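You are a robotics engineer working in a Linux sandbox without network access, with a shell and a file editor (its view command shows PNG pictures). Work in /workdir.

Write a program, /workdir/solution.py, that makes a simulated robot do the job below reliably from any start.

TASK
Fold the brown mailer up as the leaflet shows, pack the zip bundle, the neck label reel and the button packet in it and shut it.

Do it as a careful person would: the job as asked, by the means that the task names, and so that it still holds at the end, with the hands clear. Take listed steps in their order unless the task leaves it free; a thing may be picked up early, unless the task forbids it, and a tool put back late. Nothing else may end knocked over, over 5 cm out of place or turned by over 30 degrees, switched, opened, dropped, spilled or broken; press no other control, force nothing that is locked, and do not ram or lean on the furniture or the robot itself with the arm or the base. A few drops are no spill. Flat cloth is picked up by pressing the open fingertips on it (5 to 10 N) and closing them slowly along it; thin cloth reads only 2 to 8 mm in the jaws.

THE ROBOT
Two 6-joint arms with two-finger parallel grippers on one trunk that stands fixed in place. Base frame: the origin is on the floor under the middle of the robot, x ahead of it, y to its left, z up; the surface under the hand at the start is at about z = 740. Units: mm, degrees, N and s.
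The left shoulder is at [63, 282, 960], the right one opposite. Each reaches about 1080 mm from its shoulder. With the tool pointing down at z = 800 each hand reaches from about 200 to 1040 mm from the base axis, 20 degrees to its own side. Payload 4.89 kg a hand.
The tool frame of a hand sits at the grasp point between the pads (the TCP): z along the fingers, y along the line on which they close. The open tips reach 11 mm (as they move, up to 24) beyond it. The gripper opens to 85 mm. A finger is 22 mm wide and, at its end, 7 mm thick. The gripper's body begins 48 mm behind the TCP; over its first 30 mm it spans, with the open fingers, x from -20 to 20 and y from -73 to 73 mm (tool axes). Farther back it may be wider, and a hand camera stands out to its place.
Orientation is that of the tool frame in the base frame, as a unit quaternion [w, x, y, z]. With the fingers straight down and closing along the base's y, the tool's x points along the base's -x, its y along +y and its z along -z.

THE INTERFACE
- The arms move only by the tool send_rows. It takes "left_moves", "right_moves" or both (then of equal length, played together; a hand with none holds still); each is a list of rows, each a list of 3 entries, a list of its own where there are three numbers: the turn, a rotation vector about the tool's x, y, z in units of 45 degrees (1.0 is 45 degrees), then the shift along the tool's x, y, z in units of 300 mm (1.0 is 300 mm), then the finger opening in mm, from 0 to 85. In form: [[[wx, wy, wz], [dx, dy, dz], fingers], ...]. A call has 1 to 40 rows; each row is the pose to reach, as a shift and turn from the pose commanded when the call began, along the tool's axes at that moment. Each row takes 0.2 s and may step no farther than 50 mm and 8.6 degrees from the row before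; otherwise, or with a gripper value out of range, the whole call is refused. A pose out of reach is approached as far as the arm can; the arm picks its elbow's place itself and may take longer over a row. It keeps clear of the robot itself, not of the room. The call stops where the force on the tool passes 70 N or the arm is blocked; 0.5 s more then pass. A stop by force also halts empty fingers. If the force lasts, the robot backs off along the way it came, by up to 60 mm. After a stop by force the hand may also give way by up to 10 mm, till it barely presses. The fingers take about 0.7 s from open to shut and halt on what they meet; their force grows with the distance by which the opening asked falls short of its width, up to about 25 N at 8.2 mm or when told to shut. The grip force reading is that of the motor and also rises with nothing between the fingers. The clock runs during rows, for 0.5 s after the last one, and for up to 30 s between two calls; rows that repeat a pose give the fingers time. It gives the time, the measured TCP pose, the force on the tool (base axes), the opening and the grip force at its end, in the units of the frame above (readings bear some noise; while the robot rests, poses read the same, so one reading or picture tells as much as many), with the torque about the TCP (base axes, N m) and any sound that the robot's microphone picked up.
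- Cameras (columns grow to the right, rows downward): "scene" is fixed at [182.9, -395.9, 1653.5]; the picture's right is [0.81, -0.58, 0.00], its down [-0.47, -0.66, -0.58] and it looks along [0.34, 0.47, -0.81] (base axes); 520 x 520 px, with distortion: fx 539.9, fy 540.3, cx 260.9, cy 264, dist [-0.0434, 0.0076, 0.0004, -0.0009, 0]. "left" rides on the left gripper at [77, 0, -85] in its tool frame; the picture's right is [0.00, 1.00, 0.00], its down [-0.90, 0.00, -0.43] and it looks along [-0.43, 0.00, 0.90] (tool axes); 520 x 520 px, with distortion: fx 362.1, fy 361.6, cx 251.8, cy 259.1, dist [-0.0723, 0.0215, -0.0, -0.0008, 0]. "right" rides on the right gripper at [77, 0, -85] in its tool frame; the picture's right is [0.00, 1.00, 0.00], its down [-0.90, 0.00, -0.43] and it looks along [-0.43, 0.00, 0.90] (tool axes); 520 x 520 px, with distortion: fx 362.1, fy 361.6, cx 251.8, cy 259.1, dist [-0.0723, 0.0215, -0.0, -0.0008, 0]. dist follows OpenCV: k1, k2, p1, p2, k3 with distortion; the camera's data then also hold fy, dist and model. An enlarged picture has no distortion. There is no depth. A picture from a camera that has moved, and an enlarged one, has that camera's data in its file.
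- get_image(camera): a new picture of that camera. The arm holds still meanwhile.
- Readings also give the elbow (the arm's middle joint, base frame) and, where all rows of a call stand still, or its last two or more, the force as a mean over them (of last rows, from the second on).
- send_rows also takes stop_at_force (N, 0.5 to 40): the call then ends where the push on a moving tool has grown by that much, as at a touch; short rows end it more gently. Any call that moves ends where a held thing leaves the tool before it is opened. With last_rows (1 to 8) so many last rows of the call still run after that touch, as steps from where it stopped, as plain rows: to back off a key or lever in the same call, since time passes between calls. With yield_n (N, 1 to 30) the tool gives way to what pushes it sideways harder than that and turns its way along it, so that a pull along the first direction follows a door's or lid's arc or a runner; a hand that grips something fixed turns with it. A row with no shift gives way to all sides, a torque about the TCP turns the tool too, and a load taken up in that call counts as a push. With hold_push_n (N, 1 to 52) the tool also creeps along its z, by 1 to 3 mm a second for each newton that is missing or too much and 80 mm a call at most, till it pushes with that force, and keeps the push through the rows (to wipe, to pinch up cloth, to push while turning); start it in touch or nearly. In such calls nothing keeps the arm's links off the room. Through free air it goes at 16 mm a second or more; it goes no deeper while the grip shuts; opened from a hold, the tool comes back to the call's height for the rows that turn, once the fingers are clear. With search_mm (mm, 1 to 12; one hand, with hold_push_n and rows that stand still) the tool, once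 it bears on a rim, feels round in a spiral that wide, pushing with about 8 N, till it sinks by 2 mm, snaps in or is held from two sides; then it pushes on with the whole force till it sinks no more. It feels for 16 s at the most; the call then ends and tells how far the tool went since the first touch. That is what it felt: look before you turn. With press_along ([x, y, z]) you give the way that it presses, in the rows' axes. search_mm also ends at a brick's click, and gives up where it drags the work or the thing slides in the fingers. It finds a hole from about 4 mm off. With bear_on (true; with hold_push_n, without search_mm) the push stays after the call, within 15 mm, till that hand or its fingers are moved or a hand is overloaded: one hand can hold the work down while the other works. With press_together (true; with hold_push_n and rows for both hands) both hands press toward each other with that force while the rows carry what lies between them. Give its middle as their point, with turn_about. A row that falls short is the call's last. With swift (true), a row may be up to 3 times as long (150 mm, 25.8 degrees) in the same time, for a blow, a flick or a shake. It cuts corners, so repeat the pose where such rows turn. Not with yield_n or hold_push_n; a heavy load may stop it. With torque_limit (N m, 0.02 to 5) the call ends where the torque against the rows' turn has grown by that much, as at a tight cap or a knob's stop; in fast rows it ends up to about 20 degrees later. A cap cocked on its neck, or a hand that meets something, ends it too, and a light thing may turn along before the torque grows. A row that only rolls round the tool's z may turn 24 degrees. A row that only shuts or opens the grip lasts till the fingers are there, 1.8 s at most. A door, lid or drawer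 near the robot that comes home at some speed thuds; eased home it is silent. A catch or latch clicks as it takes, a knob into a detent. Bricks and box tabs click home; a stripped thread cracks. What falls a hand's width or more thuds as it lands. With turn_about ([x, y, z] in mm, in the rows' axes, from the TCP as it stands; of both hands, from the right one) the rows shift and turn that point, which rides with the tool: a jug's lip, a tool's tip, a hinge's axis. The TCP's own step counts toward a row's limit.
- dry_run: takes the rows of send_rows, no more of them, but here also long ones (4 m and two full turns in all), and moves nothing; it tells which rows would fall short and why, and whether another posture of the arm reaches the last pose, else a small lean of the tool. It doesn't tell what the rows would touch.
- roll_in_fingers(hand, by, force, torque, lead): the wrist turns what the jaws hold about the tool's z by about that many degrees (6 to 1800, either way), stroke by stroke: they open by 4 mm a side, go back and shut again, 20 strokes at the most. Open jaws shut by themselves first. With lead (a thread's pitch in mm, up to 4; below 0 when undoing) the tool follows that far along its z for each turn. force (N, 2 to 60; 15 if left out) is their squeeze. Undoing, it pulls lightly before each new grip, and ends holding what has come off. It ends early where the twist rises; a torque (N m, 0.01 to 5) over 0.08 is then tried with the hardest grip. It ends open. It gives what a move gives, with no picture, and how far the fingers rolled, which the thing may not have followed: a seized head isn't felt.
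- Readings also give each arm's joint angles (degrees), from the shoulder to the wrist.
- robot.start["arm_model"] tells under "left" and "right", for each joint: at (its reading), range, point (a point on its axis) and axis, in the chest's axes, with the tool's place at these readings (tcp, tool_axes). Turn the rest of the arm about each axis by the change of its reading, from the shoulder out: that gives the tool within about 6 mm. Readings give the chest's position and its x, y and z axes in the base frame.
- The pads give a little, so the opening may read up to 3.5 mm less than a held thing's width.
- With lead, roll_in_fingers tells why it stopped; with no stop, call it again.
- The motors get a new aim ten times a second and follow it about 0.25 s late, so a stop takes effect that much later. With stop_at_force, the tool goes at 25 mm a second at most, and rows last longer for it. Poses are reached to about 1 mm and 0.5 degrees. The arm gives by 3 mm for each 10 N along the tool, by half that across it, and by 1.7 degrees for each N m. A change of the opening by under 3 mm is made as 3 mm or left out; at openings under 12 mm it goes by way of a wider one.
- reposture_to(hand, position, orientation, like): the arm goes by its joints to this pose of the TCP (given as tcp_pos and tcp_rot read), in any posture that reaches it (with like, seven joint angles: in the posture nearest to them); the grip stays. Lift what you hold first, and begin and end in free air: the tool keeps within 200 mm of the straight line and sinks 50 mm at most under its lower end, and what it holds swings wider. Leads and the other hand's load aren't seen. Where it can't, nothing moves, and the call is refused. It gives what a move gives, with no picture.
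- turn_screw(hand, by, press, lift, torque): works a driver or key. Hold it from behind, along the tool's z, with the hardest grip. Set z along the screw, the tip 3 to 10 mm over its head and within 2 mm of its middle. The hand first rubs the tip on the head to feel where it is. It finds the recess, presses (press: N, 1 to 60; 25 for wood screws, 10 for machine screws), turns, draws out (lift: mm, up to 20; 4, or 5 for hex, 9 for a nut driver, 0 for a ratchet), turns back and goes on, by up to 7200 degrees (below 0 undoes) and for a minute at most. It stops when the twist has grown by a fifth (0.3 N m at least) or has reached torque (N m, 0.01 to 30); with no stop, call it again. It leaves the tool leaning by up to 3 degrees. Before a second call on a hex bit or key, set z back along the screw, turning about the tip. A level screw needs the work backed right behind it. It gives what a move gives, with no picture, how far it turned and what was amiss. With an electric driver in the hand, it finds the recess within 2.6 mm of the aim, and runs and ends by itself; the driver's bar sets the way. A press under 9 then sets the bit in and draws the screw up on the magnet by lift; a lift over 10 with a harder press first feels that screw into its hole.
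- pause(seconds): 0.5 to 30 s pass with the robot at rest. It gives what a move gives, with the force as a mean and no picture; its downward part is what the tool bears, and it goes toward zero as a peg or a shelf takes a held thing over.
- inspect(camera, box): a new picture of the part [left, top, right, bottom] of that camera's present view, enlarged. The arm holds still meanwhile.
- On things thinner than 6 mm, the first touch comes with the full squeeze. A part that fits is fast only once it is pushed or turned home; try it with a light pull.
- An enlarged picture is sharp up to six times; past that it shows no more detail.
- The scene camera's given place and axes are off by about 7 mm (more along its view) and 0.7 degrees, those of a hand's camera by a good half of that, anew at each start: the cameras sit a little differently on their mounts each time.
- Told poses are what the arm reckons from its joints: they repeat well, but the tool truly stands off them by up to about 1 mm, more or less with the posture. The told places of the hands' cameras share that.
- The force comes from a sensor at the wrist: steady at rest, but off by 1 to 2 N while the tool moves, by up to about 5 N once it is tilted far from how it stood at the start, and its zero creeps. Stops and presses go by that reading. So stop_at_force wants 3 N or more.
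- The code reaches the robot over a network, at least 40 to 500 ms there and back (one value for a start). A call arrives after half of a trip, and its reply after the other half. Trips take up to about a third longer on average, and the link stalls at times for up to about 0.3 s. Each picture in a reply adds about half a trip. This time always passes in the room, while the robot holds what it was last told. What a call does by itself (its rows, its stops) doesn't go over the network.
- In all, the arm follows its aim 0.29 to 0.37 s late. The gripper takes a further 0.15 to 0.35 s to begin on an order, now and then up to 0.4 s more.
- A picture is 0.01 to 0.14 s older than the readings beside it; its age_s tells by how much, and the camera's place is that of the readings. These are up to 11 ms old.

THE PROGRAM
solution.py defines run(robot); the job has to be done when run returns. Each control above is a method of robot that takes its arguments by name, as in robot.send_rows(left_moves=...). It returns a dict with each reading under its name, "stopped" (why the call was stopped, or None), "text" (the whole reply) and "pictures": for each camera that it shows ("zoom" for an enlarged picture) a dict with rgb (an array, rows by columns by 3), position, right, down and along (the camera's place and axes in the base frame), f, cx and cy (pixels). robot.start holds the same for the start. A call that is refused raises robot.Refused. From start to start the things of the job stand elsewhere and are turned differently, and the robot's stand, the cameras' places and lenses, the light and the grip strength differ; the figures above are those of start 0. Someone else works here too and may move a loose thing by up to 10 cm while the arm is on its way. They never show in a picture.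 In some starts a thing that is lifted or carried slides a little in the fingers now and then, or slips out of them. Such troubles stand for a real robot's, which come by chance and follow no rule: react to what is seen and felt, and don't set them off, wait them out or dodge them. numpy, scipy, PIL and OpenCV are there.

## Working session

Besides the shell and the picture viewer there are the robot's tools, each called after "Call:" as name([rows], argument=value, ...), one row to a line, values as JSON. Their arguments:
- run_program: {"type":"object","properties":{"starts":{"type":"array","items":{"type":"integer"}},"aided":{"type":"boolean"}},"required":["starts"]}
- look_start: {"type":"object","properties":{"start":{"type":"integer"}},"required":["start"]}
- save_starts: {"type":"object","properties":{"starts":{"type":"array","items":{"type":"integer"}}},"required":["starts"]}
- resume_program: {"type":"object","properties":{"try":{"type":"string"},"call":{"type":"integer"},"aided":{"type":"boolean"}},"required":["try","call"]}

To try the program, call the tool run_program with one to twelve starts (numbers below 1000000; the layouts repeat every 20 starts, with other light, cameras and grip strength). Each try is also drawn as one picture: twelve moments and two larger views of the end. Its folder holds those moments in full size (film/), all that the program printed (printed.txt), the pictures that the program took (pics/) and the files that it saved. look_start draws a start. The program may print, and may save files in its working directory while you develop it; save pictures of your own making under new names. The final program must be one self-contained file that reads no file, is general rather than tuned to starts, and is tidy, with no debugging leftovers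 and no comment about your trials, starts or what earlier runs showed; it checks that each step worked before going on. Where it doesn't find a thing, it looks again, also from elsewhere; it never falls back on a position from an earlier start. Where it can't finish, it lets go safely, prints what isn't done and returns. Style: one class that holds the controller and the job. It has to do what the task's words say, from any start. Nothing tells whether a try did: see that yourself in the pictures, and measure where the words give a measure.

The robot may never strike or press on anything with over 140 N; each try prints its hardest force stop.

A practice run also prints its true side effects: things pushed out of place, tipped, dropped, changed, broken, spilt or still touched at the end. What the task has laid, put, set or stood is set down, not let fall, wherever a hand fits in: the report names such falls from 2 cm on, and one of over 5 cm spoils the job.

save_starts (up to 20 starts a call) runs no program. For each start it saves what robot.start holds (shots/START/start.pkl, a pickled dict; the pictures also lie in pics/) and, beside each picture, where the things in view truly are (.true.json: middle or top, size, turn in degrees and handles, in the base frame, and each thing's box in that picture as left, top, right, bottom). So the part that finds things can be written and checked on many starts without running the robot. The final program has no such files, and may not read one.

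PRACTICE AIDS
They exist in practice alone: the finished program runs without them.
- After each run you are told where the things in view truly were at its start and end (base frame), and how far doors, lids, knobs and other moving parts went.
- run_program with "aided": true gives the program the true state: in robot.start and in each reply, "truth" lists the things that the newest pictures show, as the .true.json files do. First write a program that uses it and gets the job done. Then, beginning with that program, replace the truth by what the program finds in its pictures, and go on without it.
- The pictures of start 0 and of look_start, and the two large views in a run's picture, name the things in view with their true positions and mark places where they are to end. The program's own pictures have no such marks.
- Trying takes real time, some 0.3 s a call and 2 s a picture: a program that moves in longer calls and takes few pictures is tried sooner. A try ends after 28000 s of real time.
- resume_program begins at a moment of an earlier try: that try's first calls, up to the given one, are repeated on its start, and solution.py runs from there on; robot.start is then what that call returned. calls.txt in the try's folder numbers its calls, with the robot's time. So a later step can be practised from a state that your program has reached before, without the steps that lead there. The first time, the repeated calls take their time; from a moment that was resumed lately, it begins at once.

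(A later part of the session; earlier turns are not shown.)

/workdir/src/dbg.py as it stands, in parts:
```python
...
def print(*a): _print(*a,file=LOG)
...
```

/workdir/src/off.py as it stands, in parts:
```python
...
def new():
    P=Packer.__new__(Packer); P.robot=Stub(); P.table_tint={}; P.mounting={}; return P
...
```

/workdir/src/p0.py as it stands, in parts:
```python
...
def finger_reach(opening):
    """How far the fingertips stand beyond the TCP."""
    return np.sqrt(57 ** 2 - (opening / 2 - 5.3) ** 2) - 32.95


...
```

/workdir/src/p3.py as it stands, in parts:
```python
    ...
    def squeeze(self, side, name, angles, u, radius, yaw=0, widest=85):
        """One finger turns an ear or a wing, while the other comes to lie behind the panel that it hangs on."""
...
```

```bash
cd /workdir/src && cat p2.py p2b.py dbg.py mk.sh t3.py mock.py
```

```text
    # ------------------------------------------------------------------ seeing

    def picture(self, side):
        """A hand camera's picture, freed of distortion and sorted into card, table and neither."""
        shot = self.robot.get_image(camera=HAND[side])['pictures'][HAND[side]]
        lens = np.array([[shot['f'], 0, shot['cx']], [0, shot.get('fy') or shot['f'], shot['cy']], [0, 0, 1.0]])
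        rgb = np.asarray(shot['rgb'], np.float32)
        if shot.get('dist') is not None:
            rgb = cv2.undistort(rgb, lens, np.array(shot['dist'], float))
        rgb = cv2.GaussianBlur(rgb, (0, 0), 0.9) + 4
        light = rgb.mean(2)
        tint = np.log(rgb[..., :2] / rgb[..., 2:])
        if side not in self.table_tint:
            bright = tint[light > 0.6 * np.percentile(light, 80)]
            counts, bins = np.histogram(bright[:, 0], np.arange(-0.6, 1.2, 0.02))
            counts = np.convolve(counts, [1, 2, 3, 2, 1], 'same')
            palest = bins[np.argmax(counts > 0.4 * counts.max())]
            self.table_tint[side] = np.median(bright[np.abs(bright[:, 0] - palest - 0.03) < 0.08], axis=0)
        red, green = np.moveaxis(tint - self.table_tint[side], 2, 0)
        brown = red / 0.36
        neutral = np.abs(brown) < 0.3
        light /= np.percentile(light[neutral], 75) if neutral.any() else 130
        card = (brown > 0.55) & (green > 0.35 * red) & (light > 0.2)
        table = (np.abs(brown) < 0.45) & (light > 0.5)
        return SimpleNamespace(side=side, lens=lens, position=np.array(shot['position'], float),
                               axes=np.array([shot['right'], shot['down'], shot['along']], float).T,
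                               light=light, red=red, green=green, brown=brown,
                               evidence=card.astype(np.float32) - table)

    def camera(self, view, state=None):
        """The view's projection matrix, with the camera's mounting error taken out."""
        state = {**self.mounting, **(state or {})}
        error = np.array([state.get((view.side, i), 0.0) for i in range(6)])
        axes = view.axes @ Rotation.from_rotvec(np.radians(error[3:])).as_matrix()
        return view.lens @ axes.T @ np.c_[np.eye(3), -(view.position + view.axes @ error[:3])]

    @staticmethod
    def project(camera, points):
        image = points @ camera[:, :3].T + camera[:, 3]
        return image[..., :2] / np.maximum(image[..., 2:], 20)

    def ground_map(self, view, corner, pitch, height=TABLE):
        """The homography from a grid on a level plane (columns along x, rows along y) to the view's pixels."""
        return self.camera(view) @ np.array([[pitch, 0, corner[0]], [0, pitch, corner[1]], [0, 0, height], [0, 0, 1]])

    @staticmethod
    def flattened(image, homography, size, fill=0.0):
        flat = cv2.warpPerspective(image.astype(np.float32), homography, size, borderValue=fill,
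                                   flags=cv2.INTER_LINEAR | cv2.WARP_INVERSE_MAP)
        columns, rows = np.meshgrid(np.arange(size[0]), np.arange(size[1]))
        flat[homography[2, 0] * columns + homography[2, 1] * rows + homography[2, 2] < 20] = fill
        return flat

    def silhouette(self, camera, state, shape):
        mask = np.zeros(shape, np.uint8)
        for name, (rotation, offset) in placed_panels(state).items():
            corners = np.array([(u, v, z) for u, v in PANELS[name][3] for z in (-HALF_CARD, HALF_CARD)])
            pixels = np.clip(self.project(camera, corners @ rotation.T + offset), -4000, 4000)
            cv2.fillConvexPoly(mask, cv2.convexHull(np.int32(np.round(pixels * 8))), 1, shift=3)
        return mask

    def agreement(self, views, state):
        """The share of the mailer's outline, as it would look in this state, that the views show as card."""
        inside = np.concatenate([view.evidence[self.silhouette(self.camera(view), state, view.light.shape) > 0]
                                 for view in views])
        return inside.sum(), (inside > 0).sum() / max((inside != 0).sum(), 1)

    def search_pose(self, views, state, reach, headings):
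        """The place and heading, within reach of the state's, at which the silhouette covers most card."""
        pitch, margin = 4.0, int(reach / 4)
        half = 100 + margin
        corner, size = np.array([state['x'], state['y']]) - half * pitch, (2 * half + 1,) * 2
        maps = [self.ground_map(view, corner, pitch) for view in views]
        evidence = [self.flattened(view.evidence, h, size) for view, h in zip(views, maps)]
        best = (-np.inf, state)
        for change in headings:
            trial, score = {**state, 'heading': wrapped(state['heading'] + change)}, 0
            for view, homography, seen in zip(views, maps, evidence):
                to_grid = np.linalg.inv(homography) @ self.camera(view)
                shape = self.silhouette(to_grid * 1000 * np.sign(to_grid[2] @ [state['x'], state['y'], TABLE, 1]),
                                        trial, size)
                template = shape[margin:-margin, margin:-margin].astype(np.float32)
                score = score + cv2.matchTemplate(seen, template, cv2.TM_CCORR)
            _, peak, _, (column, row) = cv2.minMaxLoc(score)
            if peak > best[0]:
                best = peak, {**trial, 'x': state['x'] + (column - margin) * pitch,
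                              'y': state['y'] + (row - margin) * pitch}
        return best[1]

    def outline_matches(self, view, state, width):
        """Points of the model's silhouette, each with its normal and the card's edge found along that normal."""
        camera = self.camera(view, state)
        mask = self.silhouette(camera, state, view.light.shape).astype(np.float32)
        steps = np.arange(-width - 3, width + 3.1, 0.5)
        matches = {}
        for name, (rotation, offset) in placed_panels(state).items():
            corners = np.array([(u, v, 0.0) for u, v in PANELS[name][3]])
            edges = list(zip(corners, np.roll(corners, -1, 0)))
            shares = [(np.arange(n) + 0.5) / n for n in (int(np.linalg.norm(b - a) / 6) for a, b in edges)]
            points = np.vstack([a + share[:, None] * (b - a) for (a, b), share in zip(edges, shares)])
            along = np.vstack([np.tile(unit(b - a), (len(share), 1)) for (a, b), share in zip(edges, shares)])
            points, along = np.vstack([points, points]), np.vstack([along, -along])

            def seen(local):
                return self.project(camera, local @ rotation.T + offset)

            tangent = seen(points + along) - seen(points)
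            normals = tangent[:, ::-1] * (1, -1) / np.maximum(np.linalg.norm(tangent, axis=1), 1e-6)[:, None]
            points[:, 2] = HALF_CARD * np.sign(((seen(points + Z) - seen(points)) * normals).sum(1))
            pixels = seen(points)

            def profile(image, distances):
                at = pixels[:, None] + normals[:, None] * distances[:, None]
                return map_coordinates(image, [at[..., 1], at[..., 0]], order=1, cval=np.nan)

            free = (profile(mask, np.array([1.5, 3, 5, 7])) < 0.5).all(1) & (profile(mask, np.array([-3.0])) > 0.5)[:, 0]
            points, pixels, normals = points[free], pixels[free], normals[free]
            if not len(points):
                continue
            brown, evidence = profile(view.brown, steps), profile(view.evidence, steps)
            crossing = ((brown[:, 6:-7] >= 0.5) & (brown[:, 7:-6] < 0.5)
                        & (evidence[:, :-13] > 0.5) & (evidence[:, 13:] < -0.5))
            nearest = np.where(crossing, np.abs(steps[6:-7]), np.inf).argmin(1) + 6
            found = np.nonzero(crossing.any(1))[0]
            before, after = brown[found, nearest[found]], brown[found, nearest[found] + 1]
            distance = steps[nearest[found]] + 0.5 * (before - 0.5) / (before - after)
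            matches[name] = points[found], normals[found], (pixels[found] * normals[found]).sum(1) + distance
        return matches

    def fit(self, views, state, spread):
        """Fits the parts of the state named in spread (name: how far it may be off) to the card's edges."""
        names, sigma = list(spread), np.array(list(spread.values()), float)
        prior = np.array([state.get(name, 0.0) for name in names])
        values, errors = prior.copy(), np.zeros(0)
        for width in (14, 10, 7, 5, 4, 3, 3):
            matches = [self.outline_matches(view, {**state, **dict(zip(names, values))}, width) for view in views]

            def residuals(trial):
                trial = {**state, **dict(zip(names, trial))}
                frames, parts = placed_panels(trial), [np.zeros(0)]
                for view, found in zip(views, matches):
                    camera = self.camera(view, trial)
                    for name, (points, normals, target) in found.items():
                        pixels = self.project(camera, points @ frames[name][0].T + frames[name][1])
                        parts.append((pixels * normals).sum(1) - target)
                return np.concatenate(parts)

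            errors = residuals(values)
            slopes = np.stack([(residuals(values + 0.05 * step) - errors) / 0.05 for step in np.eye(len(names))], 1)
            change = np.zeros(len(names))
            for _ in range(4):
                weights = 0.25 / (1 + ((errors + slopes @ change) / (0.3 * width)) ** 2)
                change = np.linalg.solve(slopes.T @ (weights[:, None] * slopes) + np.diag(sigma ** -2.0),
                                         (prior - values) / sigma ** 2 - slopes.T @ (weights * errors))
            values += change
            errors = errors + slopes @ change
        self.last_errors = errors
        return {**state, **dict(zip(names, values))}, int((np.abs(errors) < 1.5).sum())

    def find_table_edge(self, views):
        """The x of the table's front edge: the straight step in brightness that runs along y in every view."""
        corner, pitch, size = (200, -500), 2.0, (200, 540)
        strength = 0
        for view in views:
            homography = self.ground_map(view, corner, pitch)
            usable = cv2.erode(np.uint8((view.evidence <= 0) & (view.light > 0.1)), np.ones((9, 9)), borderValue=0)
            seen = self.flattened(usable, homography, size) > 0.99
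            layers = np.dstack([self.flattened(layer, homography, size) for layer in (np.log(view.light), 2 * view.red)])
            slope = cv2.blur(np.gradient(layers, axis=1), (1, 15))
            step = np.minimum(np.linalg.norm(slope, axis=2), 0.05)
            strength = strength + (step * seen).sum(0) / np.maximum(seen.sum(0), 60)
        self.last_strength = strength
        sharp = strength - cv2.blur(strength[None], (15, 1))[0]
        return corner[0] + pitch * float(np.argmax(sharp))

    def find_item(self, view, name, rest=TABLE):
        """The item's middle and the direction of its long side, or None where the view does not show it whole."""
        length, width = GOODS[name]
        if name == 'zip bundle':
            mask = (view.red - view.green > 0.5) & (view.green < 0.25)
        elif name == 'button packet':
            mask = view.red < -0.45
        else:
            mask = (view.light < 0.4) & (np.abs(view.brown) < 0.6)
        pitch, size = 1.5, (560, 560)
        corner = view.position[:2] + 300 * view.axes[:2, 2] - 420
        homography = self.ground_map(view, corner, pitch, rest + GOODS_HEIGHT / 2)
        flat = np.uint8(self.flattened(mask, homography, size) > 0.5)
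        unseen = self.flattened(np.pad(np.ones((514, 514)), 3), homography, size) < 0.5
        orange = self.flattened(view.brown > 1.2, homography, size) > 0.5
        flat = cv2.morphologyEx(flat, cv2.MORPH_OPEN, np.ones((2, 2)))
        gap = 33 if name == 'zip bundle' else 5
        count, labels = cv2.connectedComponents(
            cv2.dilate(flat, cv2.getStructuringElement(cv2.MORPH_ELLIPSE, (gap, gap))))
        best = None
        for label in range(1, count):
            blob = (labels == label) & (flat > 0)
            if blob.sum() * pitch ** 2 < 0.2 * length * width or (cv2.dilate(np.uint8(blob), None) > 0)[unseen].any():
                continue
            hull = cv2.convexHull(np.int32(np.argwhere(blob)[:, ::-1]))
            middle, sides, angle = cv2.minAreaRect(hull)
            if sides[0] < sides[1]:
                sides, angle = sides[::-1], angle + 90
            misfit = np.abs(np.array(sides) * pitch - (length + 2, width + 3)).max()
            if name == 'neck label reel' and not orange[cv2.fillConvexPoly(np.zeros_like(flat), hull, 1) > 0].sum() > 20:
                continue
            if misfit < 16 and (best is None or misfit < best.misfit):
                best = SimpleNamespace(at=corner + pitch * (np.array(middle) - 0.5), yaw=wrapped(angle, 180), misfit=misfit,
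                                       sides=np.array(sides) * pitch)
        return best

    def low_view(self):
        """A picture from low on the left, in which a lid that gapes shows above the side wall."""
        self.move(1, [self.tip((15, 190, 290), leaning(0, 25), V, 85), self.tip((15, 170, 170), leaning(0, 40), V, 85)])
        view = self.picture(1)
        self.move(1, [self.tip((15, 190, 290), leaning(0, 25), V, 85), self.view_pose(1)])
        return view

    def look(self, sides=HAND, reach=40, low=False):
        """Measures where the mailer is and how its panels stand; those that were worked on may be at any angle."""
        for wide in (False, True, False):
            self.stand_back(sides)
            views = [self.picture(side) for side in sides]
            headings = range(-180, 180, 6) if wide else np.linspace(-reach / 5, reach / 5, int(reach / 8) * 2 + 1)
            state = self.search_pose(views, self.box, 200 if wide else reach, headings)
            if low:
                views.append(self.low_view())
            spread = {'x': 20, 'y': 20, 'heading': 8}
            for _ in range(2 if self.unsure else 0):
                state, _ = self.fit(views, state, spread)
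                for name in self.unsure:
                    expected = self.box.get(name, 0)
                    state = max(({**state, name: angle} for angle in (expected, *range(0, 116, 5))),
                                key=lambda trial: self.agreement(views, trial)[0] - 4 * abs(trial[name] - expected))
            spread.update({name: 6 for name in (*PANELS, *self.unsure) if name != 'floor' and 'inner' not in name})
            state, support = self.fit(views, state, spread)
            self.last_look = support, self.agreement(views, state)[1]
            if support > 40 * len(views) and self.agreement(views, state)[1] > 0.9:
                self.box = state
                if not wide:
                    self.unsure = []
                    return views
        raise Setback('the mailer was not found as it should be')

    def survey(self):
        """Finds the blank, the table's edge and the goods, and learns from the blank how the cameras are mounted."""
        axes = pointing(leaning(10, 0), -U)
        for x, y in ((500, 50), (600, 0), (430, 100)):
            self.move_both({side: [(np.array([x, y + side * 220, TABLE + 390]), axes, 85)] for side in HAND}, 230)
            views = [self.picture(side) for side in HAND]
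            self.box = self.search_pose(views, self.box, 240, range(-180, 180, 5))
            self.stand_back(HAND)
            views += [self.picture(side) for side in HAND]
            spread = {'x': 30, 'y': 30, 'heading': 10}
            state, _ = self.fit(views, self.box, spread)
            mounting = {(side, i): 4 if i < 3 else 0.4 for side in HAND for i in range(6)}
            state, support = self.fit(views, state, {**spread, **mounting})
            if support > 400:
                self.mounting = {key: state[key] for key in mounting}
                self.box = {key: state[key] for key in spread}
                self.edge = self.find_table_edge(views)
                self.note_goods(views[::-1])
                return
        raise Setback('the flat mailer was not found')

    def note_goods(self, views):
        """Remembers where the views show the goods; returns the names of those seen."""
        seen = {}
        for name in GOODS:
            finds = [found for found in (self.find_item(view, name) for view in views) if found]
            if finds:
                seen[name] = min(finds, key=lambda found: found.misfit)
        self.goods.update(seen)
        return set(seen)

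    def search_for(self, name):
        """Looks over the table from one place after another till the item is seen."""
        places = [(self.edge + ahead, y) for y in (-480, -300, -120, 120, 380) for ahead in (110, 270)]
        if name in self.goods:
            places.sort(key=lambda place: np.linalg.norm(self.goods[name].at - place))
        for x, y in places:
            side = 1 if y > 0 else -1
            self.stand_back(HAND)
            self.move(side, [(np.array([x, y, TABLE + 380]), pointing(leaning(10, 0), -U), 85)], 230)
            if name in self.note_goods([self.picture(side)]):
                self.stand_back(HAND)
                return
        raise Setback(f'the {name} was not found')



# ---------------- practice wrapper (not part of the final program)
import pickle, traceback
np.set_printoptions(suppress=True,precision=1,linewidth=250)
LOG=open('log.txt','w',buffering=1); _print=print
def print(*a): _print(*a,file=LOG)
TN={'front wall':'front','back wall':'back','lid':'lid','tuck flap':'tuck flap'}
for _h in ('left','right'):
    TN.update({f'{_h} front ear':f'{_h} front ear',f'{_h} back ear':f'{_h} back ear',f'{_h} lid wing':f'{_h} wing',f'{_h} outer wall':f'{_h} outer',f'{_h} wall top':f'{_h} top',f'{_h} inner wall':f'{_h} inner'})
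def short(k): return ''.join(w[0] for w in k.split()[:-1])+{'wing':'W','outer':'O','top':'T','inner':'I','lid':'Lid','flap':'F'}.get(k.split()[-1],k.split()[-1][0])
class Spy:
    def __init__(s,robot): s.r=robot; s.start=robot.start; s.Refused=robot.Refused; s.n=0; s.T={}; s.seen=[]; s.take(robot.start)
    def take(s,r):
        t=r.get('truth')
        if t:
            if isinstance(t,dict): t=t['things']
            s.seen=[]
            for x in t: k=x['name'].replace('brown mailer ',''); k=TN.get(k,k); s.T[k]=x; s.seen.append(k)
        return r
    def __getattr__(s,name):
        def f(**kw): s.n+=1; return s.take(getattr(s.r,name)(**kw))
        return f
class Debug(Packer):
    TRUTH=False; VERBOSE=(); HOLDER_PICS=False
    def __init__(s,robot): super().__init__(Spy(robot)); s.stage=''; s.looks=[]; s.pics=[]
    def true(s):
        T=s.robot.T
        if 'brown mailer' not in T: return None
        m=T['brown mailer']; st=dict(x=m['centre'][0],y=m['centre'][1],heading=wrapped(m['yaw']+90))
        st.update({k:T[k]['now'] for k in s.robot.seen if 'now' in T[k]}); return st
    def angs(s,st): return ' '.join(f'{short(k)}={st[k]:.0f}' for k in (*PANELS,'rocked') if k in st and abs(st[k])>1.5)
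    def tr(s):
        t=s.true()
        if not t: return ''
        m=s.robot.T['brown mailer']; return f"c{s.in_mailer_frame((t['x'],t['y']))} z{m['centre'][2]-740:.0f} h{t['heading']-s.box['heading']:.0f} "+s.angs(t)
    def send(s,rows,**o):
        r=super().send(rows,**o); M=turn(Z,-s.box['heading']); import sys
        f=sys._getframe(1)
        while f.f_code.co_name in ('move','move_both','grip','touch'): f=f.f_back
        print(f'  #{s.robot.n} {f.f_code.co_name}:{f.f_lineno}',*[f"|{HAND[h][0]} p{np.r_[s.in_mailer_frame(s.measured(h)[0]),s.measured(h)[0][2]-740].round()} e{M@(s.measured(h)[0]-s.aim[h][0])} F{(M@s.reading[HAND[h]+'_force']).round()} o{s.opening(h):.1f}" for h in rows],s.tr(),*([] if not r else ['STOP '+('touch' if 'changed by as' in r else r[:110])]),*re.findall(r'heard:.*',s.reading.get('text') or ''))
        return r
    def picture(s,side):
        v=super().picture(side); s.pics.append((s.robot.n,side)); s.seen_all=getattr(s,'seen_all',{}); s.seen_all.update(s.true() or {}); return v
    def look(s,sides=HAND,reach=40,low=False):
        unsure=list(s.unsure)
        before=dict(s.box); s.seen_all={}; k=len(s.pics); err=None; s.last_look=None
        if s.TRUTH:
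            s.stand_back(sides); views=[s.picture(h) for h in sides]
            if len(sides)==1: s.picture(-list(sides)[0])
            s.box={**before,**{k:v for k,v in s.seen_all.items() if 'inner' not in k}}
        else:
            try: views=super().look(sides,reach,low)
            except Setback as e: err=e
        t=dict(s.seen_all)
        s.looks.append(dict(stage=s.stage,before=before,after=dict(s.box),true=t,pics=s.pics[k:],sides=list(sides),unsure=list(unsure),reach=reach,low=low))
        pickle.dump(dict(looks=s.looks,tint=s.table_tint,mounting=s.mounting,edge=s.edge),open('looks.pkl','wb'))
        print(f'LOOK #{s.robot.n} {s.stage}',np.array([s.box[k] for k in ('x','y','heading')]),s.angs(s.box),s.last_look and '(%d %.2f)'%s.last_look,
              *([] if s.TRUTH or not t else ['ERR',np.array([s.box[k]-t[k] for k in ('x','y','heading')]),' '.join(f'{short(k)}{s.box[k]-t[k]:+.0f}' for k in PANELS if k in t and k in s.box and abs(s.box[k]-t[k])>3)]))
        if err: raise err
        return views
    def note_goods(s,views):
        r=super().note_goods(views); print('GOODS',{k[:3]:(s.goods[k].at,round(s.goods[k].yaw),*([s.goods[k].at-s.robot.T[k]['centre'][:2]] if k in s.robot.T else [])) for k in r}); return r
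    def attempt(s,step,*a):
        s.stage=step.__name__+''.join(f' {x}' for x in a)
        if type(s.robot.r).__name__=='M': s.robot.r.tag=s.stage
        print(f"== {s.stage} t={s.reading['time']:.0f} call {s.robot.n} edge {s.edge}")
        pickle.dump({k:getattr(s,k) for k in ('box','goods','edge','mounting','table_tint','aim')},open(f'state_{s.robot.n:03d}.pkl','wb'))
        def once(*a):
            r=step(*a); print('RESULT',s.stage,r); return r
        return super().attempt(once,*a)
def run(robot):
    P=Debug(robot)
    if type(robot).__name__=='M': robot.attach(P,globals())
    try: P.do_job()
    except Exception: print(traceback.format_exc()); _print('CRASH')
#!/bin/bash
# mk.sh final | mk.sh [extra python lines]
cd /workdir/src
if [ "$1" = final ]; then cat p0.py p1.py p2.py p2b.py p3.py p4.py > ../solution.py
else (cat p0.py p1.py p2.py p2b.py p3.py dbg.py; for l in "$@"; do echo "$l"; done) > ../solution.py; fi
# replays the logged looks offline: t3.py RUNDIR... [-s stage] [-i]
import sys,pickle,time; from off import *
args=sys.argv[1:]; stage=args[args.index('-s')+1] if '-s' in args else ''; dirs=[a for a in args if a[0].isdigit()]
def short(k): return ''.join(w[0] for w in k.split()[:-1])+{'wing':'W','outer':'O','top':'T','inner':'I','lid':'Lid','flap':'F'}.get(k.split()[-1],k.split()[-1][0])
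ims=[]
for d in dirs:
    d='/workdir/runs/'+d.replace('_','_start'); D=pickle.load(open(d+'/looks.pkl','rb')); files=[f for f in sorted(glob.glob(d+'/pics/*_left.png')+glob.glob(d+'/pics/*_right.png')) if '/000_' not in f]
    calls=[int(l.split()[0]) for l in open(d+'/calls.txt') if 'get_image' in l]; FN=dict(zip(calls[::-1],files[::-1]))
    for L in D['looks']:
        if not L['stage'].startswith(stage): continue
        P=new(); P.table_tint=D['tint']; P.mounting=D['mounting']; P.edge=D['edge']; P.box=dict(L['before']); P.stand_back=lambda s:None
        F={}
        for n,h in L['pics']: F.setdefault(h,FN[n])
        V_={}
        def pic(h):
            P.robot.f=F[h]; v=Packer.picture(P,h); v.f=F[h]; V_[h]=v; return v
        P.picture=pic; t=L['true']; t0=time.time(); err=''
        P.unsure=L['unsure']+(['rocked'] if L['unsure']==['back'] else []); P.low_view=lambda:(F.update({1:FN[L['pics'][2][0]]}),pic(1))[1]
        if L['stage']=='lift_back' and 'rocked' not in P.box: P.box.update(back=0,rocked=30)
        try: P.look(L['sides'],L['reach'],L.get('low',False))
        except Setback as e: err='FAILED'
        print(d[-6:],L['pics'][0][0],L['stage'][:14],len(L['sides']),'(%d %.2f)'%P.last_look[:2],err,np.array([P.box[k]-t.get(k,np.nan) for k in ('x','y','heading')]).round(1),' '.join(f'{short(k)}{P.box[k]-t[k]:+.0f}' for k in PANELS if k in t and k in P.box and abs(P.box[k]-t[k])>2.5),*[f'{short(k)}={P.box[k]:.0f}' for k in L['unsure']+['rocked'] if k in P.box])
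        ims+=[overlay(P,v,P.box)[60:420,80:440] for v in V_.values()]
if '-i' in args: grid(ims,4)
# kinematic check of solution.py; the world is taken to be as the program believes
import sys,os,json; sys.path.insert(0,'/workdir/my'); os.makedirs('/tmp/mk',exist_ok=True); os.chdir('/tmp/mk')
import model,numpy as np
from types import SimpleNamespace as NS
start=int(sys.argv[1]); EDGE=float(sys.argv[2]); CLEAR=len(sys.argv)>3
class M(model.Mock):
    def attach(s,P,G):
        s.Pk=P; s.G=G; T={t['name']:t for t in s.truth}; s.truth=None; P.robot.T={}; s.hits={}
        def survey():
            axes=G['pointing'](G['leaning'](10,0),-G['U'])
            P.move_both({side:[(np.array([500,50+side*220,1130.]),axes,85)] for side in (1,-1)},230)
            m=T['brown mailer']; P.box=dict(x=m['centre'][0],y=m['centre'][1],heading=m['yaw']+90); P.edge=EDGE; P.stand_back((1,-1))
            P.goods={k:NS(at=np.array(T[k]['centre'][:2],float),yaw=T[k]['yaw']) for k in G['GOODS']}
        def look(sides=(1,-1),reach=40,low=False):
            P.stand_back(sides); low and P.low_view(); P.box.setdefault('rocked',0); P.box={**{k:0 for k in G['PANELS'] if 'inner' not in k},**P.box}
            if P.stage.startswith('pack') and not P.carried: k=P.stage[5:]; P.goods[k].at=np.array([P.box['x'],P.box['y']])
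            return []
        P.survey=survey; P.look=look; P.picture=lambda s:None; P.note_goods=lambda v:set(G['GOODS'])
        P.opening=lambda side:(P.carried.span if P.carried and P.carried.side==side else max(3,s.g[G['HAND'][side]]))
        touch=P.touch
        def t2(side,pose,force,speed=12):
            f=sys._getframe(1).f_code.co_name; d={'press_down':11,'bring_to_edge':10,'roll_wall':12,'shut':10}.get(f,0)
            touch(side,(pose[0]+[0,0,d],*pose[1:]),force,speed); P.clicked=True; return d
        P.touch=t2
    def note(s,kind,val,txt):
        f=sys._getframe(1)
        while f and f.f_code.co_name in ('note','send_rows','f','send','move','move_both','grip','touch','t2','stand_back','look','press_down','pinch'): f=f.f_back
        where=f'{f.f_code.co_name}:{f.f_lineno}'
        if kind=='chest':
            val=min(max(P[0]-160,P[2]-797)-r for a,b,r in model.capsules(txt,s.q[txt])[2:] for P in np.linspace(a,b,5))
        if kind=='wall':
            w=model.capsules(txt,s.q[txt]); val=635-max(max(a[1],b[1])+r for a,b,r in w); val+=30
        if kind=='gap':
            for h in s.q:
                p,R=s.P[h]; W=np.vstack(list(model.gpts(s.g[h],12).values()))@R.T+p
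                W2=np.vstack([W]+[np.linspace(a,b,4)+[r,0,0] for a,b,r in model.capsules(h,s.q[h])[2:]]); m=(W2[:,1]>-260)&(W2[:,1]<400)&(W2[:,2]<1020)
                if m.any(): super().note('leaf',(EDGE+465+0.2*(W2[m,2]-740)-W2[m,0]).min(),h+' '+where)
                super().note('beam',np.maximum(W[:,0]-160,W[:,2]-797).min(),h+' '+where)
                if CLEAR and h in s.moving and p[2]<1060:
                    b=s.Pk.box; Mx=model.rot([0,0,1],-b['heading']); sh={'front':'front','back':'back','lid':'lid','tuck flap':'tuck'}
                    for hh in ('left','right'): sh.update({f'{hh} front ear':hh[0]+'fe',f'{hh} back ear':hh[0]+'be',f'{hh} wing':hh[0]+'wing',f'{hh} outer':hh[0]+'o',f'{hh} top':hh[0]+'t'})
                    for k,(d,part) in model.clear(Mx@(p-[b['x'],b['y'],740]),Mx@R,s.g[h],{sh[k]:v for k,v in b.items() if k in sh},lim=9,step=4).items():
                        D=s.hits.setdefault((s.tag,where,h[0]),{})
                        if k not in D or d<D[k][0]: D[k]=(d,part)
        super().note(kind,val,txt+' '+where)
    def send_rows(s,**kw):
        s.moving=[h for h in s.q if h+'_moves' in kw]; r=super().send_rows(**kw); r['stopped']=None; return r
    def report(s):
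        th={'jstep':-20,'ik':-0.5,'lim':10,'sing':0.3,'low':30,'chest':30,'gap':40,'wall':45,'leaf':25,'beam':20}
        for (tag,k),(v,t) in s.worst.items():
            if v<th[k]: print(f'{tag:22s}{k:6s}{v:7.1f} {t}')
        for k,D in s.hits.items(): print(*k,model.fmt(D))
        print('time',round(s.t),'calls',s.n)
m=M(start); g={}
exec(open('/workdir/solution.py').read(),g); g['run'](m); m.report()
os.system(r"""grep -v "^  #\|^==\|True$\|^LOOK\|^GOODS" log.txt | tail -12""")
```

```bash
cd /workdir && cat my/sum.sh; sed -n '/close_side(1)/,$p' runs/029_start36/log.txt | head -60 | cut -c1-260; grep -n "close_side" runs/029_start36/log.txt
```

```text
#!/bin/bash
# sum.sh RUN : short summary of the logs
for d in /workdir/runs/$1_start*; do echo "=== ${d##*_} $(grep -m1 -o 'edge .*' $d/log.txt) $(grep '^==' $d/log.txt | tail -1 | cut -d' ' -f2-5) | $(tail -1 $d/log.txt | cut -c1-90)"
grep "Setback\|False\|Giving\|Error\|STOP [^t]" $d/log.txt | grep -v "left the tool" | cut -c1-170; done
78:== close_side 1 t=177 call 78 edge 300.0
81:  #81 close_side:988 |r p[ 121. -107.   52.] e[0.2 0.5 2. ] F[ 1. -1.  9.] o2.8 c[ 57.7 -10.6] z2 h4 f=81 b=87
83:LOOK #83 close_side 1 [445.2   0.5   0. ] f=81 b=87 rfe=-2 rT=2 (170 0.99) ERR [ 0.2 -1.5  0. ] 
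84:  #84 close_side:1002 |l p[ 59. 203. 165.] e[-0.8 -0.3 -0.4] F[ 1. -0. -1.] o0.0 c[-0.2  1.5] z2 h-0 f=81 b=87
91:  #93 close_side:1005 |l p[-39. 195.  92.] e[ 0.3 -0.1  0. ] F[ 1. -1. -1.] o34.6 c[1.8 0.5] z4 h-0 b=87 lfe=29 lO=-4 rO=2
117:  #119 close_side:1008 |r p[ 56. -99.  51.] e[-0.2  0.3  1.6] F[ 0. -1.  0.] o38.1 c[-0.2 -0.5] z1 h-0 b=80 lT=31 lI=71
118:  #120 close_side:1009 |r p[  56. -189.   84.] e[-1.  -0.7  0.1] F[-0. -1.  0.] o38.1 c[-0.2 -0.5] z1 h-0 lfe=58 lO=37 lT=31 lI=71
120:LOOK #123 close_side 1 [452.1  40.2  -2. ] f=86 b=84 Lid=2 tF=15 lfe=91 lbe=90 lW=-7 lO=94 lT=97 rfe=-2 rO=2 rT=3 (111 0.95) ERR [ 7.1 40.2 -2. ] tF+15 lfe+33 lbe+6 lW-7 lO+57 lT+67
121:RESULT close_side 1 False
124:  #126 close_side:988 |r p[  54. -135.   56.] e[0.1 2.1 6.1] F[ 1.  4. 24.] o3.1 c[ -5.  -58.4] z5 h2 f=66 b=87 Lid=-6 lbe=84 rbe=-3 rW=-3 rO=2
128:LOOK #132 close_side 1 [448.2  -8.1  30.7] f=85 b=83 tF=26 lfe=91 lbe=90 lW=-7 lO=87 lT=93 rfe=-2 rW=17 rO=4 rT=6 (58 0.98) ERR [ 3.2 10.9 31.7] f+19 b-4 Lid+7 tF+26 lbe+6 rbe+4 rW+20 rT+4
129:  #133 close_side:1002 |l p[ 61. 200. 171.] e[ 0.9 -3.   5.7] F[ 0. -2. -1.] o0.0 c[-8.8 -8.6] z5 h-32 f=66 b=87 Lid=-6 lT=31 lI=71 rbe=-4 rW=-3 rO=2
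140:LOOK #148 close_side 1 [448.2  -8.1  30.7] f=85 b=83 tF=26 lfe=91 lbe=90 lW=-7 lO=87 lT=93 rfe=-2 rW=17 rO=4 rT=6 (38 0.69) ERR [-66.8  20.9  -2.3] f+19 lfe+33 lbe+6 lW-9 lO+51 lT+62 rO+4 rT+5
```

```bash
cd /workdir && sed -n 78,119p runs/029_start36/log.txt | cut -c1-230; echo; for s in 30 35 33 24 28; do echo == $s; awk '/== close_side 1/{f=1} /== close_side -1/{f=0} f' runs/029_start$s/log.txt | grep "fold_ear\|LOOK" | cut -c1-200; done
```

```text
== close_side 1 t=177 call 78 edge 300.0
  #79 pinch:815 |r p[ 64. -98.  50.] e[ 0.1  0.7 -0.6] F[ 0. -1.  0.] o40.9 c[0.8 2. ] z2 h1 f=81 b=79
  #80 pinch:816 |r p[ 64. -98.  50.] e[ 0.3  0.6 -0.3] F[ 0. -1.  0.] o2.8 c[0.8 2. ] z2 h-0 f=81 b=78
  #81 close_side:988 |r p[ 121. -107.   52.] e[0.2 0.5 2. ] F[ 1. -1.  9.] o2.8 c[ 57.7 -10.6] z2 h4 f=81 b=87
  #82 stand_back:291 |l p[ 15. 140. 320.] e[ 0.   0.1 -0.5] F[-0.  0.  0.] o85.0 c[0. 2.] z2 h0 f=81 b=87
LOOK #83 close_side 1 [445.2   0.5   0. ] f=81 b=87 rfe=-2 rT=2 (170 0.99) ERR [ 0.2 -1.5  0. ] 
  #84 close_side:1002 |l p[ 59. 203. 165.] e[-0.8 -0.3 -0.4] F[ 1. -0. -1.] o0.0 c[-0.2  1.5] z2 h-0 f=81 b=87
  #85 fold_ear:915 |l p[ 85. 146.  40.] e[-1.3 -0.4 -0.1] F[ 1. -1. -1.] o0.0 c[-0.2  1.5] z2 h-0 b=87
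  #86 fold_ear:918 |l p[40. 82. 42.] e[-0.7 -0.3 -0.2] F[ 1. -2. -2.] o36.4 c[-1.2  0.5] z2 h-0 b=87 lbe=147
  #88 fold_ear:921 |l p[ 36. 187.  52.] e[-0.8 -0.5  0.3] F[ 0. -1. -2.] o33.2 c[-0.2  1.5] z2 h-0 b=87 lbe=85
  #89 fold_ear:915 |l p[-90. 146.  38.] e[-0.9 -0.2 -0.3] F[ 1. -1. -1.] o0.0 c[-0.2  1.5] z2 h-0 b=87
  #90 fold_ear:918 |l p[-45.  91.  48.] e[-1.4 13.3  5.4] F[-13.  48.  15.] o31.5 c[  0.8 -16.5] z6 h5 b=89 lfe=53 lbe=85 lO=-10 lT=7 rbe=5 rO=3
  #92 fold_ear:921 |l p[-40. 186.  52.] e[-0.4  0.2  0.5] F[ 1. -1. -1.] o34.6 c[1.8 0.5] z4 h-1 b=87 lfe=29 lbe=85 lO=-4 rO=2
  #93 close_side:1005 |l p[-39. 195.  92.] e[ 0.3 -0.1  0. ] F[ 1. -1. -1.] o34.6 c[1.8 0.5] z4 h-0 b=87 lfe=29 lO=-4 rO=2
  #94 roll_wall:949 |r p[  63. -106.   64.] e[ 0.2  0.8 -0.1] F[-1. -1. -0.] o2.8 |l p[-12. 280.  83.] e[ 0.2 -0.2  0.4] F[ 1. -1. -2.] o0.0 c[ 0.8 -0.5] z30 h-1 f=83 b=79 rO=2
  #95 roll_wall:950 |l p[-13. 240.  24.] e[-0.7  1.3  0.6] F[-1.  8.  1.] o0.0 c[ 1.8 -5.5] z25 h-0 b=77 lO=-10 lT=12 lI=13 rO=2 rT=2
  #96 roll_wall:951 |r p[  57. -100.   51.] e[ 0.9 -1.1  1.6] F[-1. -6.  8.] o2.8 c[ 0.8 -0.5] z4 h-0 b=86 lO=7 lT=6 lI=6
  #97 roll_wall:952 |l p[-12. 121. 127.] e[-0.2  0.2  0.7] F[-0.  1.  1.] o50.0 c[0.8 0.5] z3 h-0 b=87 lfe=85 lbe=89 lO=83 lT=20 lI=9
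  #98 roll_wall:955 |l p[-12.  83.  91.] e[-0.3 -0.3  0.9] F[0. 1. 2.] o44.1 c[0.8 0.5] z3 h-0 b=87 lfe=93 lbe=89 lO=89 lT=67 lI=22
  #99 roll_wall:957 |l p[-12.  81.  85.] e[-0.2 -0.2  0.8] F[1. 1. 3.] o44.1 c[0.8 0.5] z2 h-0 b=87 lfe=94 lbe=90 lO=90 lT=66 lI=36
  #100 roll_wall:957 |l p[-12.  79.  78.] e[-0.3 -0.3  1.2] F[-0.  0.  2.] o41.3 c[0.8 0.5] z2 h-0 b=87 lfe=93 lbe=90 lO=90 lT=60 lI=59
  #101 roll_wall:957 |l p[-12.  79.  70.] e[-0.1  0.4  1.1] F[0. 1. 3.] o37.4 c[ 0.8 -0.5] z2 h-0 b=87 lfe=90 lbe=89 lO=89 lT=56 lI=77
  #102 roll_wall:957 |l p[-12.  78.  60.] e[ 0.1 -0.4  2.6] F[-0.  2.  6.] o33.6 c[ 0.8 -0.5] z1 h-0 b=87 lfe=90 lbe=89 lO=89 lT=50 lI=98
  #103 roll_wall:959 |l p[-12.  73.  44.] e[-0.3 -0.   0.7] F[-1.  2.  4.] o44.8 c[ 0.8 -0.5] z2 h-0 f=56 b=87 lfe=90 lbe=89 lO=89 lT=48 lI=98
  #104 roll_wall:961 |l p[-12.  74.  34.] e[-0.1  0.7  5. ] F[-3.  6. 14.] o45.8 c[ 0.8 -0.5] z1 h-0 f=56 b=87 lfe=91 lbe=93 lO=90 lT=46 lI=104
  #105 roll_wall:961 |l p[-12.  78.  33.] e[-0.4 -0.1  2.6] F[-3.  3. 10.] o36.4 c[ 0.8 -0.5] z2 h-0 f=56 b=87 lfe=90 lbe=90 lO=90 lT=45 lI=112
  #106 roll_wall:961 |l p[-12.  82.  33.] e[ 0.3 -1.1  1.7] F[-2. -1.  6.] o27.6 c[ 0.8 -0.5] z1 h-0 f=57 b=87 lfe=89 lbe=90 lO=90 lT=47 lI=116
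  #107 roll_wall:961 |l p[-12.  85.  33.] e[ 0.1 -1.6  1. ] F[ 2. -5.  3.] o21.3 c[0.8 0.5] z2 h-0 f=57 b=87 lfe=90 lbe=90 lO=90 lT=50 lI=119
  #108 roll_wall:961 |l p[-13.  88.  32.] e[-0.6 -1.9  0.4] F[-1. -4.  3.] o14.0 c[-0.2  0.5] z1 h-0 f=57 b=87 lfe=90 lbe=90 lO=90 lT=52 lI=123
  #109 roll_wall:961 |l p[-13.  90.  32.] e[-0.5 -0.2  0.4] F[-1.  2. -0.] o9.1 c[0.8 0.5] z2 h-0 f=58 b=87 lfe=90 lbe=90 lO=90 lT=56 lI=124
  #110 roll_wall:963 |l p[-12.  88.  34.] e[ 0.2 -2.6  2.3] F[ 0. -6.  4.] o26.9 c[0.8 0.5] z1 h-1 f=58 b=87 lfe=90 lbe=90 lO=90 lT=47 lI=120
  #111 roll_wall:964 |l p[-12.  90. 117.] e[-0.3 -0.2  0.6] F[-0.  0. -0.] o25.9 c[-0.2  0.5] z2 h-0 b=87 lfe=66 lbe=85 lO=47 lT=34 lI=72
  #112 roll_wall:965 |l p[-12.  90. 117.] e[-0.2  0.1  0.9] F[-0.  3.  2.] o6.3 c[ 0.8 -0.5] z2 h-0 b=87 lfe=62 lbe=85 lO=42 lT=35 lI=69
  #113 roll_wall:966 |l p[-13.  89. 108.] e[-0.8 -0.9  2.3] F[-2.  0.  7.] o0.0 c[ 0.8 -0.5] z1 h-0 b=87 lfe=57 lbe=85 lO=36 lT=32 lI=84
  #114 roll_wall:968 |l p[-13.  89. 108.] e[-0.5 -0.4 24.3] F[ 0. -0.  3.] o0.0 c[-0.2 -0.5] z2 h-0 b=87 lfe=58 lbe=85 lO=37 lT=29 lI=86 STOP touch
  #115 roll_wall:968 |l p[-12.  89. 108.] e[-0.3 -0.5 24.2] F[ 0. -0.  4.] o0.0 c[ 0.8 -0.5] z2 h-0 b=87 lfe=58 lbe=85 lO=37 lT=29 lI=87 STOP touch
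  #116 roll_wall:969 |l p[-12.  90. 145.] e[-0.3 -0.5 -7.8] F[-0.  0. -0.] o0.0 c[-0.2 -0.5] z2 h-0 b=87 lfe=58 lbe=85 lT=31 lI=71 STOP stopped in row 3 (left hand): the held thing left the tool; the commanded pose is now the meas
  #117 roll_wall:969 |l p[-12.  91. 153.] e[-0.3  0.3 -0.3] F[ 0. -0. -0.] o0.0 c[-0.2 -0.5] z2 h-0 b=87 lfe=58 lbe=85 lT=31 lI=71
  #118 roll_wall:970 |l p[-37. 150. 183.] e[ 0.3 -0.   0.2] F[-1. -0. -0.] o0.0 c[-0.2 -0.5] z2 h-0 b=87 lT=31 lI=71
  #119 close_side:1008 |r p[ 56. -99.  51.] e[-0.2  0.3  1.6] F[ 0. -1.  0.] o38.1 c[-0.2 -0.5] z1 h-0 b=80 lT=31 lI=71
  #120 close_side:1009 |r p[  56. -189.   84.] e[-1.  -0.7  0.1] F[-0. -1.  0.] o38.1 c[-0.2 -0.5] z1 h-0 lfe=58 lO=37 lT=31 lI=71
  #121 stand_back:291 |l p[ 15. 140. 320.] e[-0.5 -0.3  0.1] F[-0.  0. -1.] o85.0 |r p[  15. -144.  321.] e[ 0.2 -3.7  0.9] F[ 0. -1. -0.] o85.0 c[-0.2 -0.5] z1 h-0 lfe=58 lbe=85 lO=37 lT=31 lI=71

== 30
LOOK #92 close_side 1 [551.8   0.8  -0.3] f=83 b=86 Lid=2 lW=2 lO=-2 rfe=-3 rT=4 (179 0.99) ERR [-0.2 -0.2 -0.3] rT+4
  #94 fold_ear:915 |l p[ 86. 147.  40.] e[-0.6  0.3 -0. ] F[-0. -0. -0.] o0.0 c[0.2 0.2] z2 h0 b=87
  #95 fold_ear:918 |l p[41. 82. 42.] e[-0.2 -0.2 -0.2] F[-1.  0. -0.] o36.0 c[-0.8 -0.8] z2 h1 b=86 lbe=148
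  #97 fold_ear:921 |l p[ 36. 187.  52.] e[-0.5 -0.2  0.1] F[ 0. -1. -0.] o33.1 c[-0.8  0.2] z2 h0 b=87 lbe=85
  #98 fold_ear:915 |l p[-89. 147.  38.] e[-0.6  0.1 -0.2] F[-0. -0. -0.] o0.0 c[-0.8  0.2] z2 h0 b=87
  #99 fold_ear:918 |l p[-44.  78.  42.] e[-0.1  0.1  0.2] F[-0.  1. -0.] o25.2 c[ 0.2 -1.8] z2 h0 f=90 b=87 lfe=148 lbe=85
  #101 fold_ear:921 |l p[-40. 185.  52.] e[-0.5 -0.2  0.2] F[-0. -0. -1.] o34.5 c[1.2 0.2] z2 h0 b=87 lfe=84 lbe=85
LOOK #133 close_side 1 [552.4  -0.9  -0.5] f=88 b=87 Lid=2 tF=-2 lfe=90 lbe=90 lW=2 lO=88 lT=94 rT=3 (371 0.98) ERR [ 0.4 -0.9 -0.5] lT+4
== 35
LOOK #102 close_side 1 [445.5  -0.1   0.2] f=79 b=87 Lid=2 rfe=-2 (175 0.99) ERR [ 1.5 -1.1  0.2] 
  #104 fold_ear:915 |l p[ 86. 146.  40.] e[ 0.1 -0.1  0. ] F[0. 1. 4.] o0.0 c[-0.5  1.1] z2 h-0 b=87
  #105 fold_ear:918 |l p[41. 83. 42.] e[-0.1  0.1  0.4] F[-2.  2.  2.] o36.0 c[-1.5  1.1] z2 h-0 b=87 lbe=147
  #107 fold_ear:921 |l p[ 37. 187.  52.] e[-0.4 -0.   0.1] F[-1.  2.  2.] o32.8 c[-1.5  0.1] z2 h-0 b=87 lbe=85
  #108 fold_ear:915 |l p[-91. 147.  37.] e[-0.3 -0.1  0. ] F[-1.  1.  3.] o0.0 c[-1.5  1.1] z2 h-0 b=87
  #109 fold_ear:918 |l p[-43.  78.  43.] e[0.3 0.5 0.6] F[-1.  3.  3.] o24.8 c[-0.5 -0.9] z2 h-0 f=90 b=87 lfe=149 lbe=85
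  #111 fold_ear:921 |l p[-41. 185.  52.] e[-1.  0.  0.] F[0. 0. 2.] o34.5 c[-0.5  1.1] z2 h-0 b=87 lfe=84 lbe=85
LOOK #143 close_side 1 [444.1  -1.1  -0.2] f=88 b=87 Lid=2 lfe=90 lbe=90 lO=88 lT=90 rT=2 (361 0.98) ERR [ 1.1 -1.1 -0.2] 
== 33
LOOK #92 close_side 1 [555.1   0.6  -0. ] f=83 b=86 rfe=-3 rT=2 (173 0.99) ERR [ 1.1  0.6 -0. ] 
  #94 fold_ear:915 |l p[ 85. 147.  40.] e[-1.2 -0.1 -0.1] F[-1.  1.  3.] o0.0 c[-1.1 -0.6] z2 h0 b=86
  #95 fold_ear:918 |l p[41. 83. 42.] e[-0.2  0.1  0.5] F[-1.  2.  3.] o35.2 c[-2.1 -1.6] z2 h0 b=86 lbe=147
  #97 fold_ear:921 |l p[ 37. 188.  53.] e[-0.1  0.3  0.8] F[-1.  1.  3.] o32.5 c[-1.1 -1.6] z1 h0 b=87 lbe=84
  #98 fold_ear:915 |l p[-88. 146.  39.] e[ 0.  -0.2  0.2] F[-1.  2.  3.] o0.0 c[-1.1 -0.6] z2 h0 b=87
  #99 fold_ear:918 |l p[-44.  78.  43.] e[-0.3 -0.2  0.6] F[-1.  3.  3.] o27.5 c[-1.1 -2.6] z2 h0 f=90 b=87 lfe=145 lbe=84
  #101 fold_ear:921 |l p[-40. 186.  52.] e[-0.2  0.1  0.1] F[-1.  1.  3.] o34.8 c[-0.1 -1.6] z2 h0 b=87 lfe=83 lbe=84
LOOK #133 close_side 1 [555.2  -0.4  -0. ] f=88 b=87 Lid=2 lfe=90 lbe=90 lW=2 lO=89 lT=90 rT=3 (366 0.99) ERR [ 1.2 -0.4 -0. ] 
== 24
LOOK #83 close_side 1 [446.    0.8  -0.2] f=82 b=86 lW=2 lO=-2 rfe=-3 rO=-2 rT=3 (173 0.99) ERR [ 1.   0.8 -0.2] 
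  #85 fold_ear:915 |l p[ 86. 147.  40.] e[-0.2 -0.1 -0.1] F[-2.  1. -0.] o0.0 c[-1.  -0.8] z2 h0 b=87
  #86 fold_ear:918 |l p[40. 82. 42.] e[-1.  -0.2  0.1] F[-3.  1.  0.] o36.0 c[-1.  -0.8] z2 h0 b=87 lbe=146
  #88 fold_ear:921 |l p[ 37. 187.  52.] e[-0.4  0.1 -0.4] F[-2.  1.  0.] o33.1 c[ 0.  -0.8] z2 h0 b=87 lbe=83
  #89 fold_ear:915 |l p[-90. 147.  38.] e[-0.8  0.2 -0.5] F[-2.  1.  0.] o0.0 c[-1.  -0.8] z2 h0 b=87
  #90 fold_ear:918 |l p[-43.  78.  42.] e[-0.   0.5  0.3] F[-2.  2.  0.] o27.6 c[-1.  -1.8] z2 h0 f=89 b=87 lfe=145 lbe=83
  #92 fold_ear:921 |l p[-40. 185.  52.] e[-0.7  0.   0. ] F[-2.  0.  0.] o34.8 c[ 0.  -0.8] z2 h0 b=87 lfe=83 lbe=83
LOOK #123 close_side 1 [445.7  -0.5  -0.2] f=88 b=87 Lid=2 lfe=90 lbe=90 lW=2 lO=88 lT=90 rT=3 (355 0.98) ERR [ 0.7 -0.5 -0.2] 
== 28
LOOK #92 close_side 1 [523.3  -0.2   0.1] f=82 b=86 lW=2 rfe=-2 (179 0.99) ERR [2.3 0.8 0.1] 
  #94 fold_ear:915 |l p[ 85. 147.  39.] e[-0.8  0.1 -0.4] F[2. 1. 1.] o0.0 c[-2.3 -0.8] z2 h-0 b=87
  #95 fold_ear:918 |l p[41. 83. 42.] e[0.2 0.2 0.8] F[2. 1. 1.] o36.0 c[-2.3 -0.8] z2 h-0 b=87 lbe=148
  #97 fold_ear:921 |l p[ 37. 187.  52.] e[-0.2  0.1  0.2] F[ 3. -0.  1.] o32.8 c[-2.3 -0.8] z2 h-0 b=87 lbe=84
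  #98 fold_ear:915 |l p[-89. 147.  38.] e[-0.2  0.2 -0.1] F[3. 0. 1.] o0.0 c[-2.3 -0.8] z2 h-0 b=87
  #99 fold_ear:918 |l p[-43.  78.  43.] e[0.1 0.5 0.6] F[2. 2. 1.] o26.6 c[-1.3 -1.8] z2 h-0 f=90 b=87 lfe=145 lbe=84
  #101 fold_ear:921 |l p[-40. 186.  52.] e[-0.2  0.3  0.3] F[3. 0. 1.] o34.9 c[-1.3 -0.8] z2 h-0 b=87 lfe=84 lbe=84
LOOK #132 close_side 1 [522.8  -1.    0. ] f=88 b=87 Lid=2 lfe=90 lbe=90 lW=2 lO=88 lT=93 rT=3 (366 0.98) ERR [ 1.8 -0.   0. ] lT+5
```

```bash
cd /workdir/src && cat off.py && cat > /tmp/e1.py <<'E'
import sys; sys.path.insert(0,'/workdir/src')
from off import *
np.set_printoptions(suppress=True,precision=1,linewidth=200)
P=new(); P.box=dict(x=0,y=0,heading=0,front=81,back=87)
def fingers(pose):
    p,R,g=pose; out=[]
    for f in (1,-1):
        c=np.array([(w,f*(g/2+t),finger_reach(g)) for w in (-11,11) for t in (0,4.8)])@R.T+p-(0,0,740)
        out.append(c)
    return out
for wall in ('front','back'):
  side=1; name=f'left {wall} ear'; end=1 if wall=='back' else -1
  def at(angle, yaw=0, widest=85, radius=40, standing=88):
    return P.squeeze(side, name, {wall: standing, name: angle}, 82 * end, radius, yaw * (end > 0), widest)
  prev=None
  for st in ((0, 0, 0, 36), (20, 0, 0, 36), (40, 0, 25, 38), (60, 3, 45), (80, 6, 55), (100, 10), (115, 12),(130, 14), (148, 16, 85, 42)):
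    q=at(*st); a,b=fingers(q)
    print(wall,st[0],'g %.1f'%q[2],'step %.1f'%(0 if prev is None else np.linalg.norm(q[0]-prev)),'A',a[0],a[2],'B',b[0],b[2]); prev=q[0]
for side in (1,):
  name='left wing'
  def at(angle, widest=85, lid=2):
    return P.squeeze(side, name, {'back': 88, 'lid': lid, name: angle}, 187, 48, 0, widest)
  prev=None
  for st in ((0, 0, 0), (15, 0, 8), (40, 25, 8), (60, 50, 6), (80, 60, 4), (100,), (115,), (130,), (145,), (158,)):
    q=at(*st); a,b=fingers(q)
    print('wing',st[0],'g %.1f'%q[2],'step %.1f'%(0 if prev is None else np.linalg.norm(q[0]-prev)),'A',a[0],a[2],'B',b[0],b[2]); prev=q[0]
E
python3 /tmp/e1.py; sed -n 88,92p ../runs/029_start36/calls.txt | cut -c1-250
```

```text
# offline helpers
import json,cv2,numpy as np,glob,os
src=''.join(open('/workdir/src/'+f).read() for f in ('p0.py','p2.py')+(('p2b.py',) if os.path.exists('/workdir/src/p2b.py') else ()))
G={}; exec(src,G); globals().update({k:v for k,v in G.items() if not k.startswith('__')})
np.set_printoptions(suppress=True,precision=2,linewidth=200)
class Stub:
    def get_image(s,camera):
        c=json.load(open(s.f[:-4]+'.json')); c['rgb']=cv2.imread(s.f)[:,:,::-1]; return {'pictures':{camera:c}}
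def new():
    P=Packer.__new__(Packer); P.robot=Stub(); P.table_tint={}; P.mounting={}; return P
def view(P,f):
    P.robot.f=f; v=P.picture(1 if 'left' in os.path.basename(f) else -1); v.f=f; return v
def rgb(v):
    c=json.load(open(v.f[:-4]+'.json')); im=cv2.undistort(cv2.imread(v.f),v.lens,np.array(c['dist'],float)); return np.clip(im*(225/np.percentile(im,98)),0,255).astype(np.uint8)
def overlay(P,v,st,k=1):
    im=cv2.resize(rgb(v),None,fx=k,fy=k,interpolation=cv2.INTER_CUBIC); cam=P.camera(v,st)
    for n,(R,t) in placed_panels(st).items():
        px=P.project(cam,np.array([(a,b,1.4) for a,b in PANELS[n][3]])@R.T+t)
        cv2.polylines(im,[np.int32(np.clip((px+.5)*k-.5,-3000,3000)*8)],True,(255,60,0),1,cv2.LINE_AA,3)
    return im
def grid(ims,cols,k=1,fn='/workdir/my/m.png'):
    ims=list(ims)
    while len(ims)%cols: ims.append(np.zeros_like(ims[0]))
    im=np.vstack([np.hstack(ims[i:i+cols]) for i in range(0,len(ims),cols)])
    cv2.imwrite(fn,cv2.resize(im,None,fx=k,fy=k,interpolation=cv2.INTER_AREA))
88 206.5 s send_rows
89 208.1 s send_rows
90 211.9 s send_rows
91 215.5 s pause
92 217.4 s send_rowsTraceback (most recent call last):
  File "/tmp/e1.py", line 17, in <module>
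    q=at(*st); a,b=fingers(q)
  File "/tmp/e1.py", line 14, in at
    return P.squeeze(side, name, {wall: standing, name: angle}, 82 * end, radius, yaw * (end > 0), widest)
           ^^^^^^^^^
AttributeError: 'Packer' object has no attribute 'squeeze'
```

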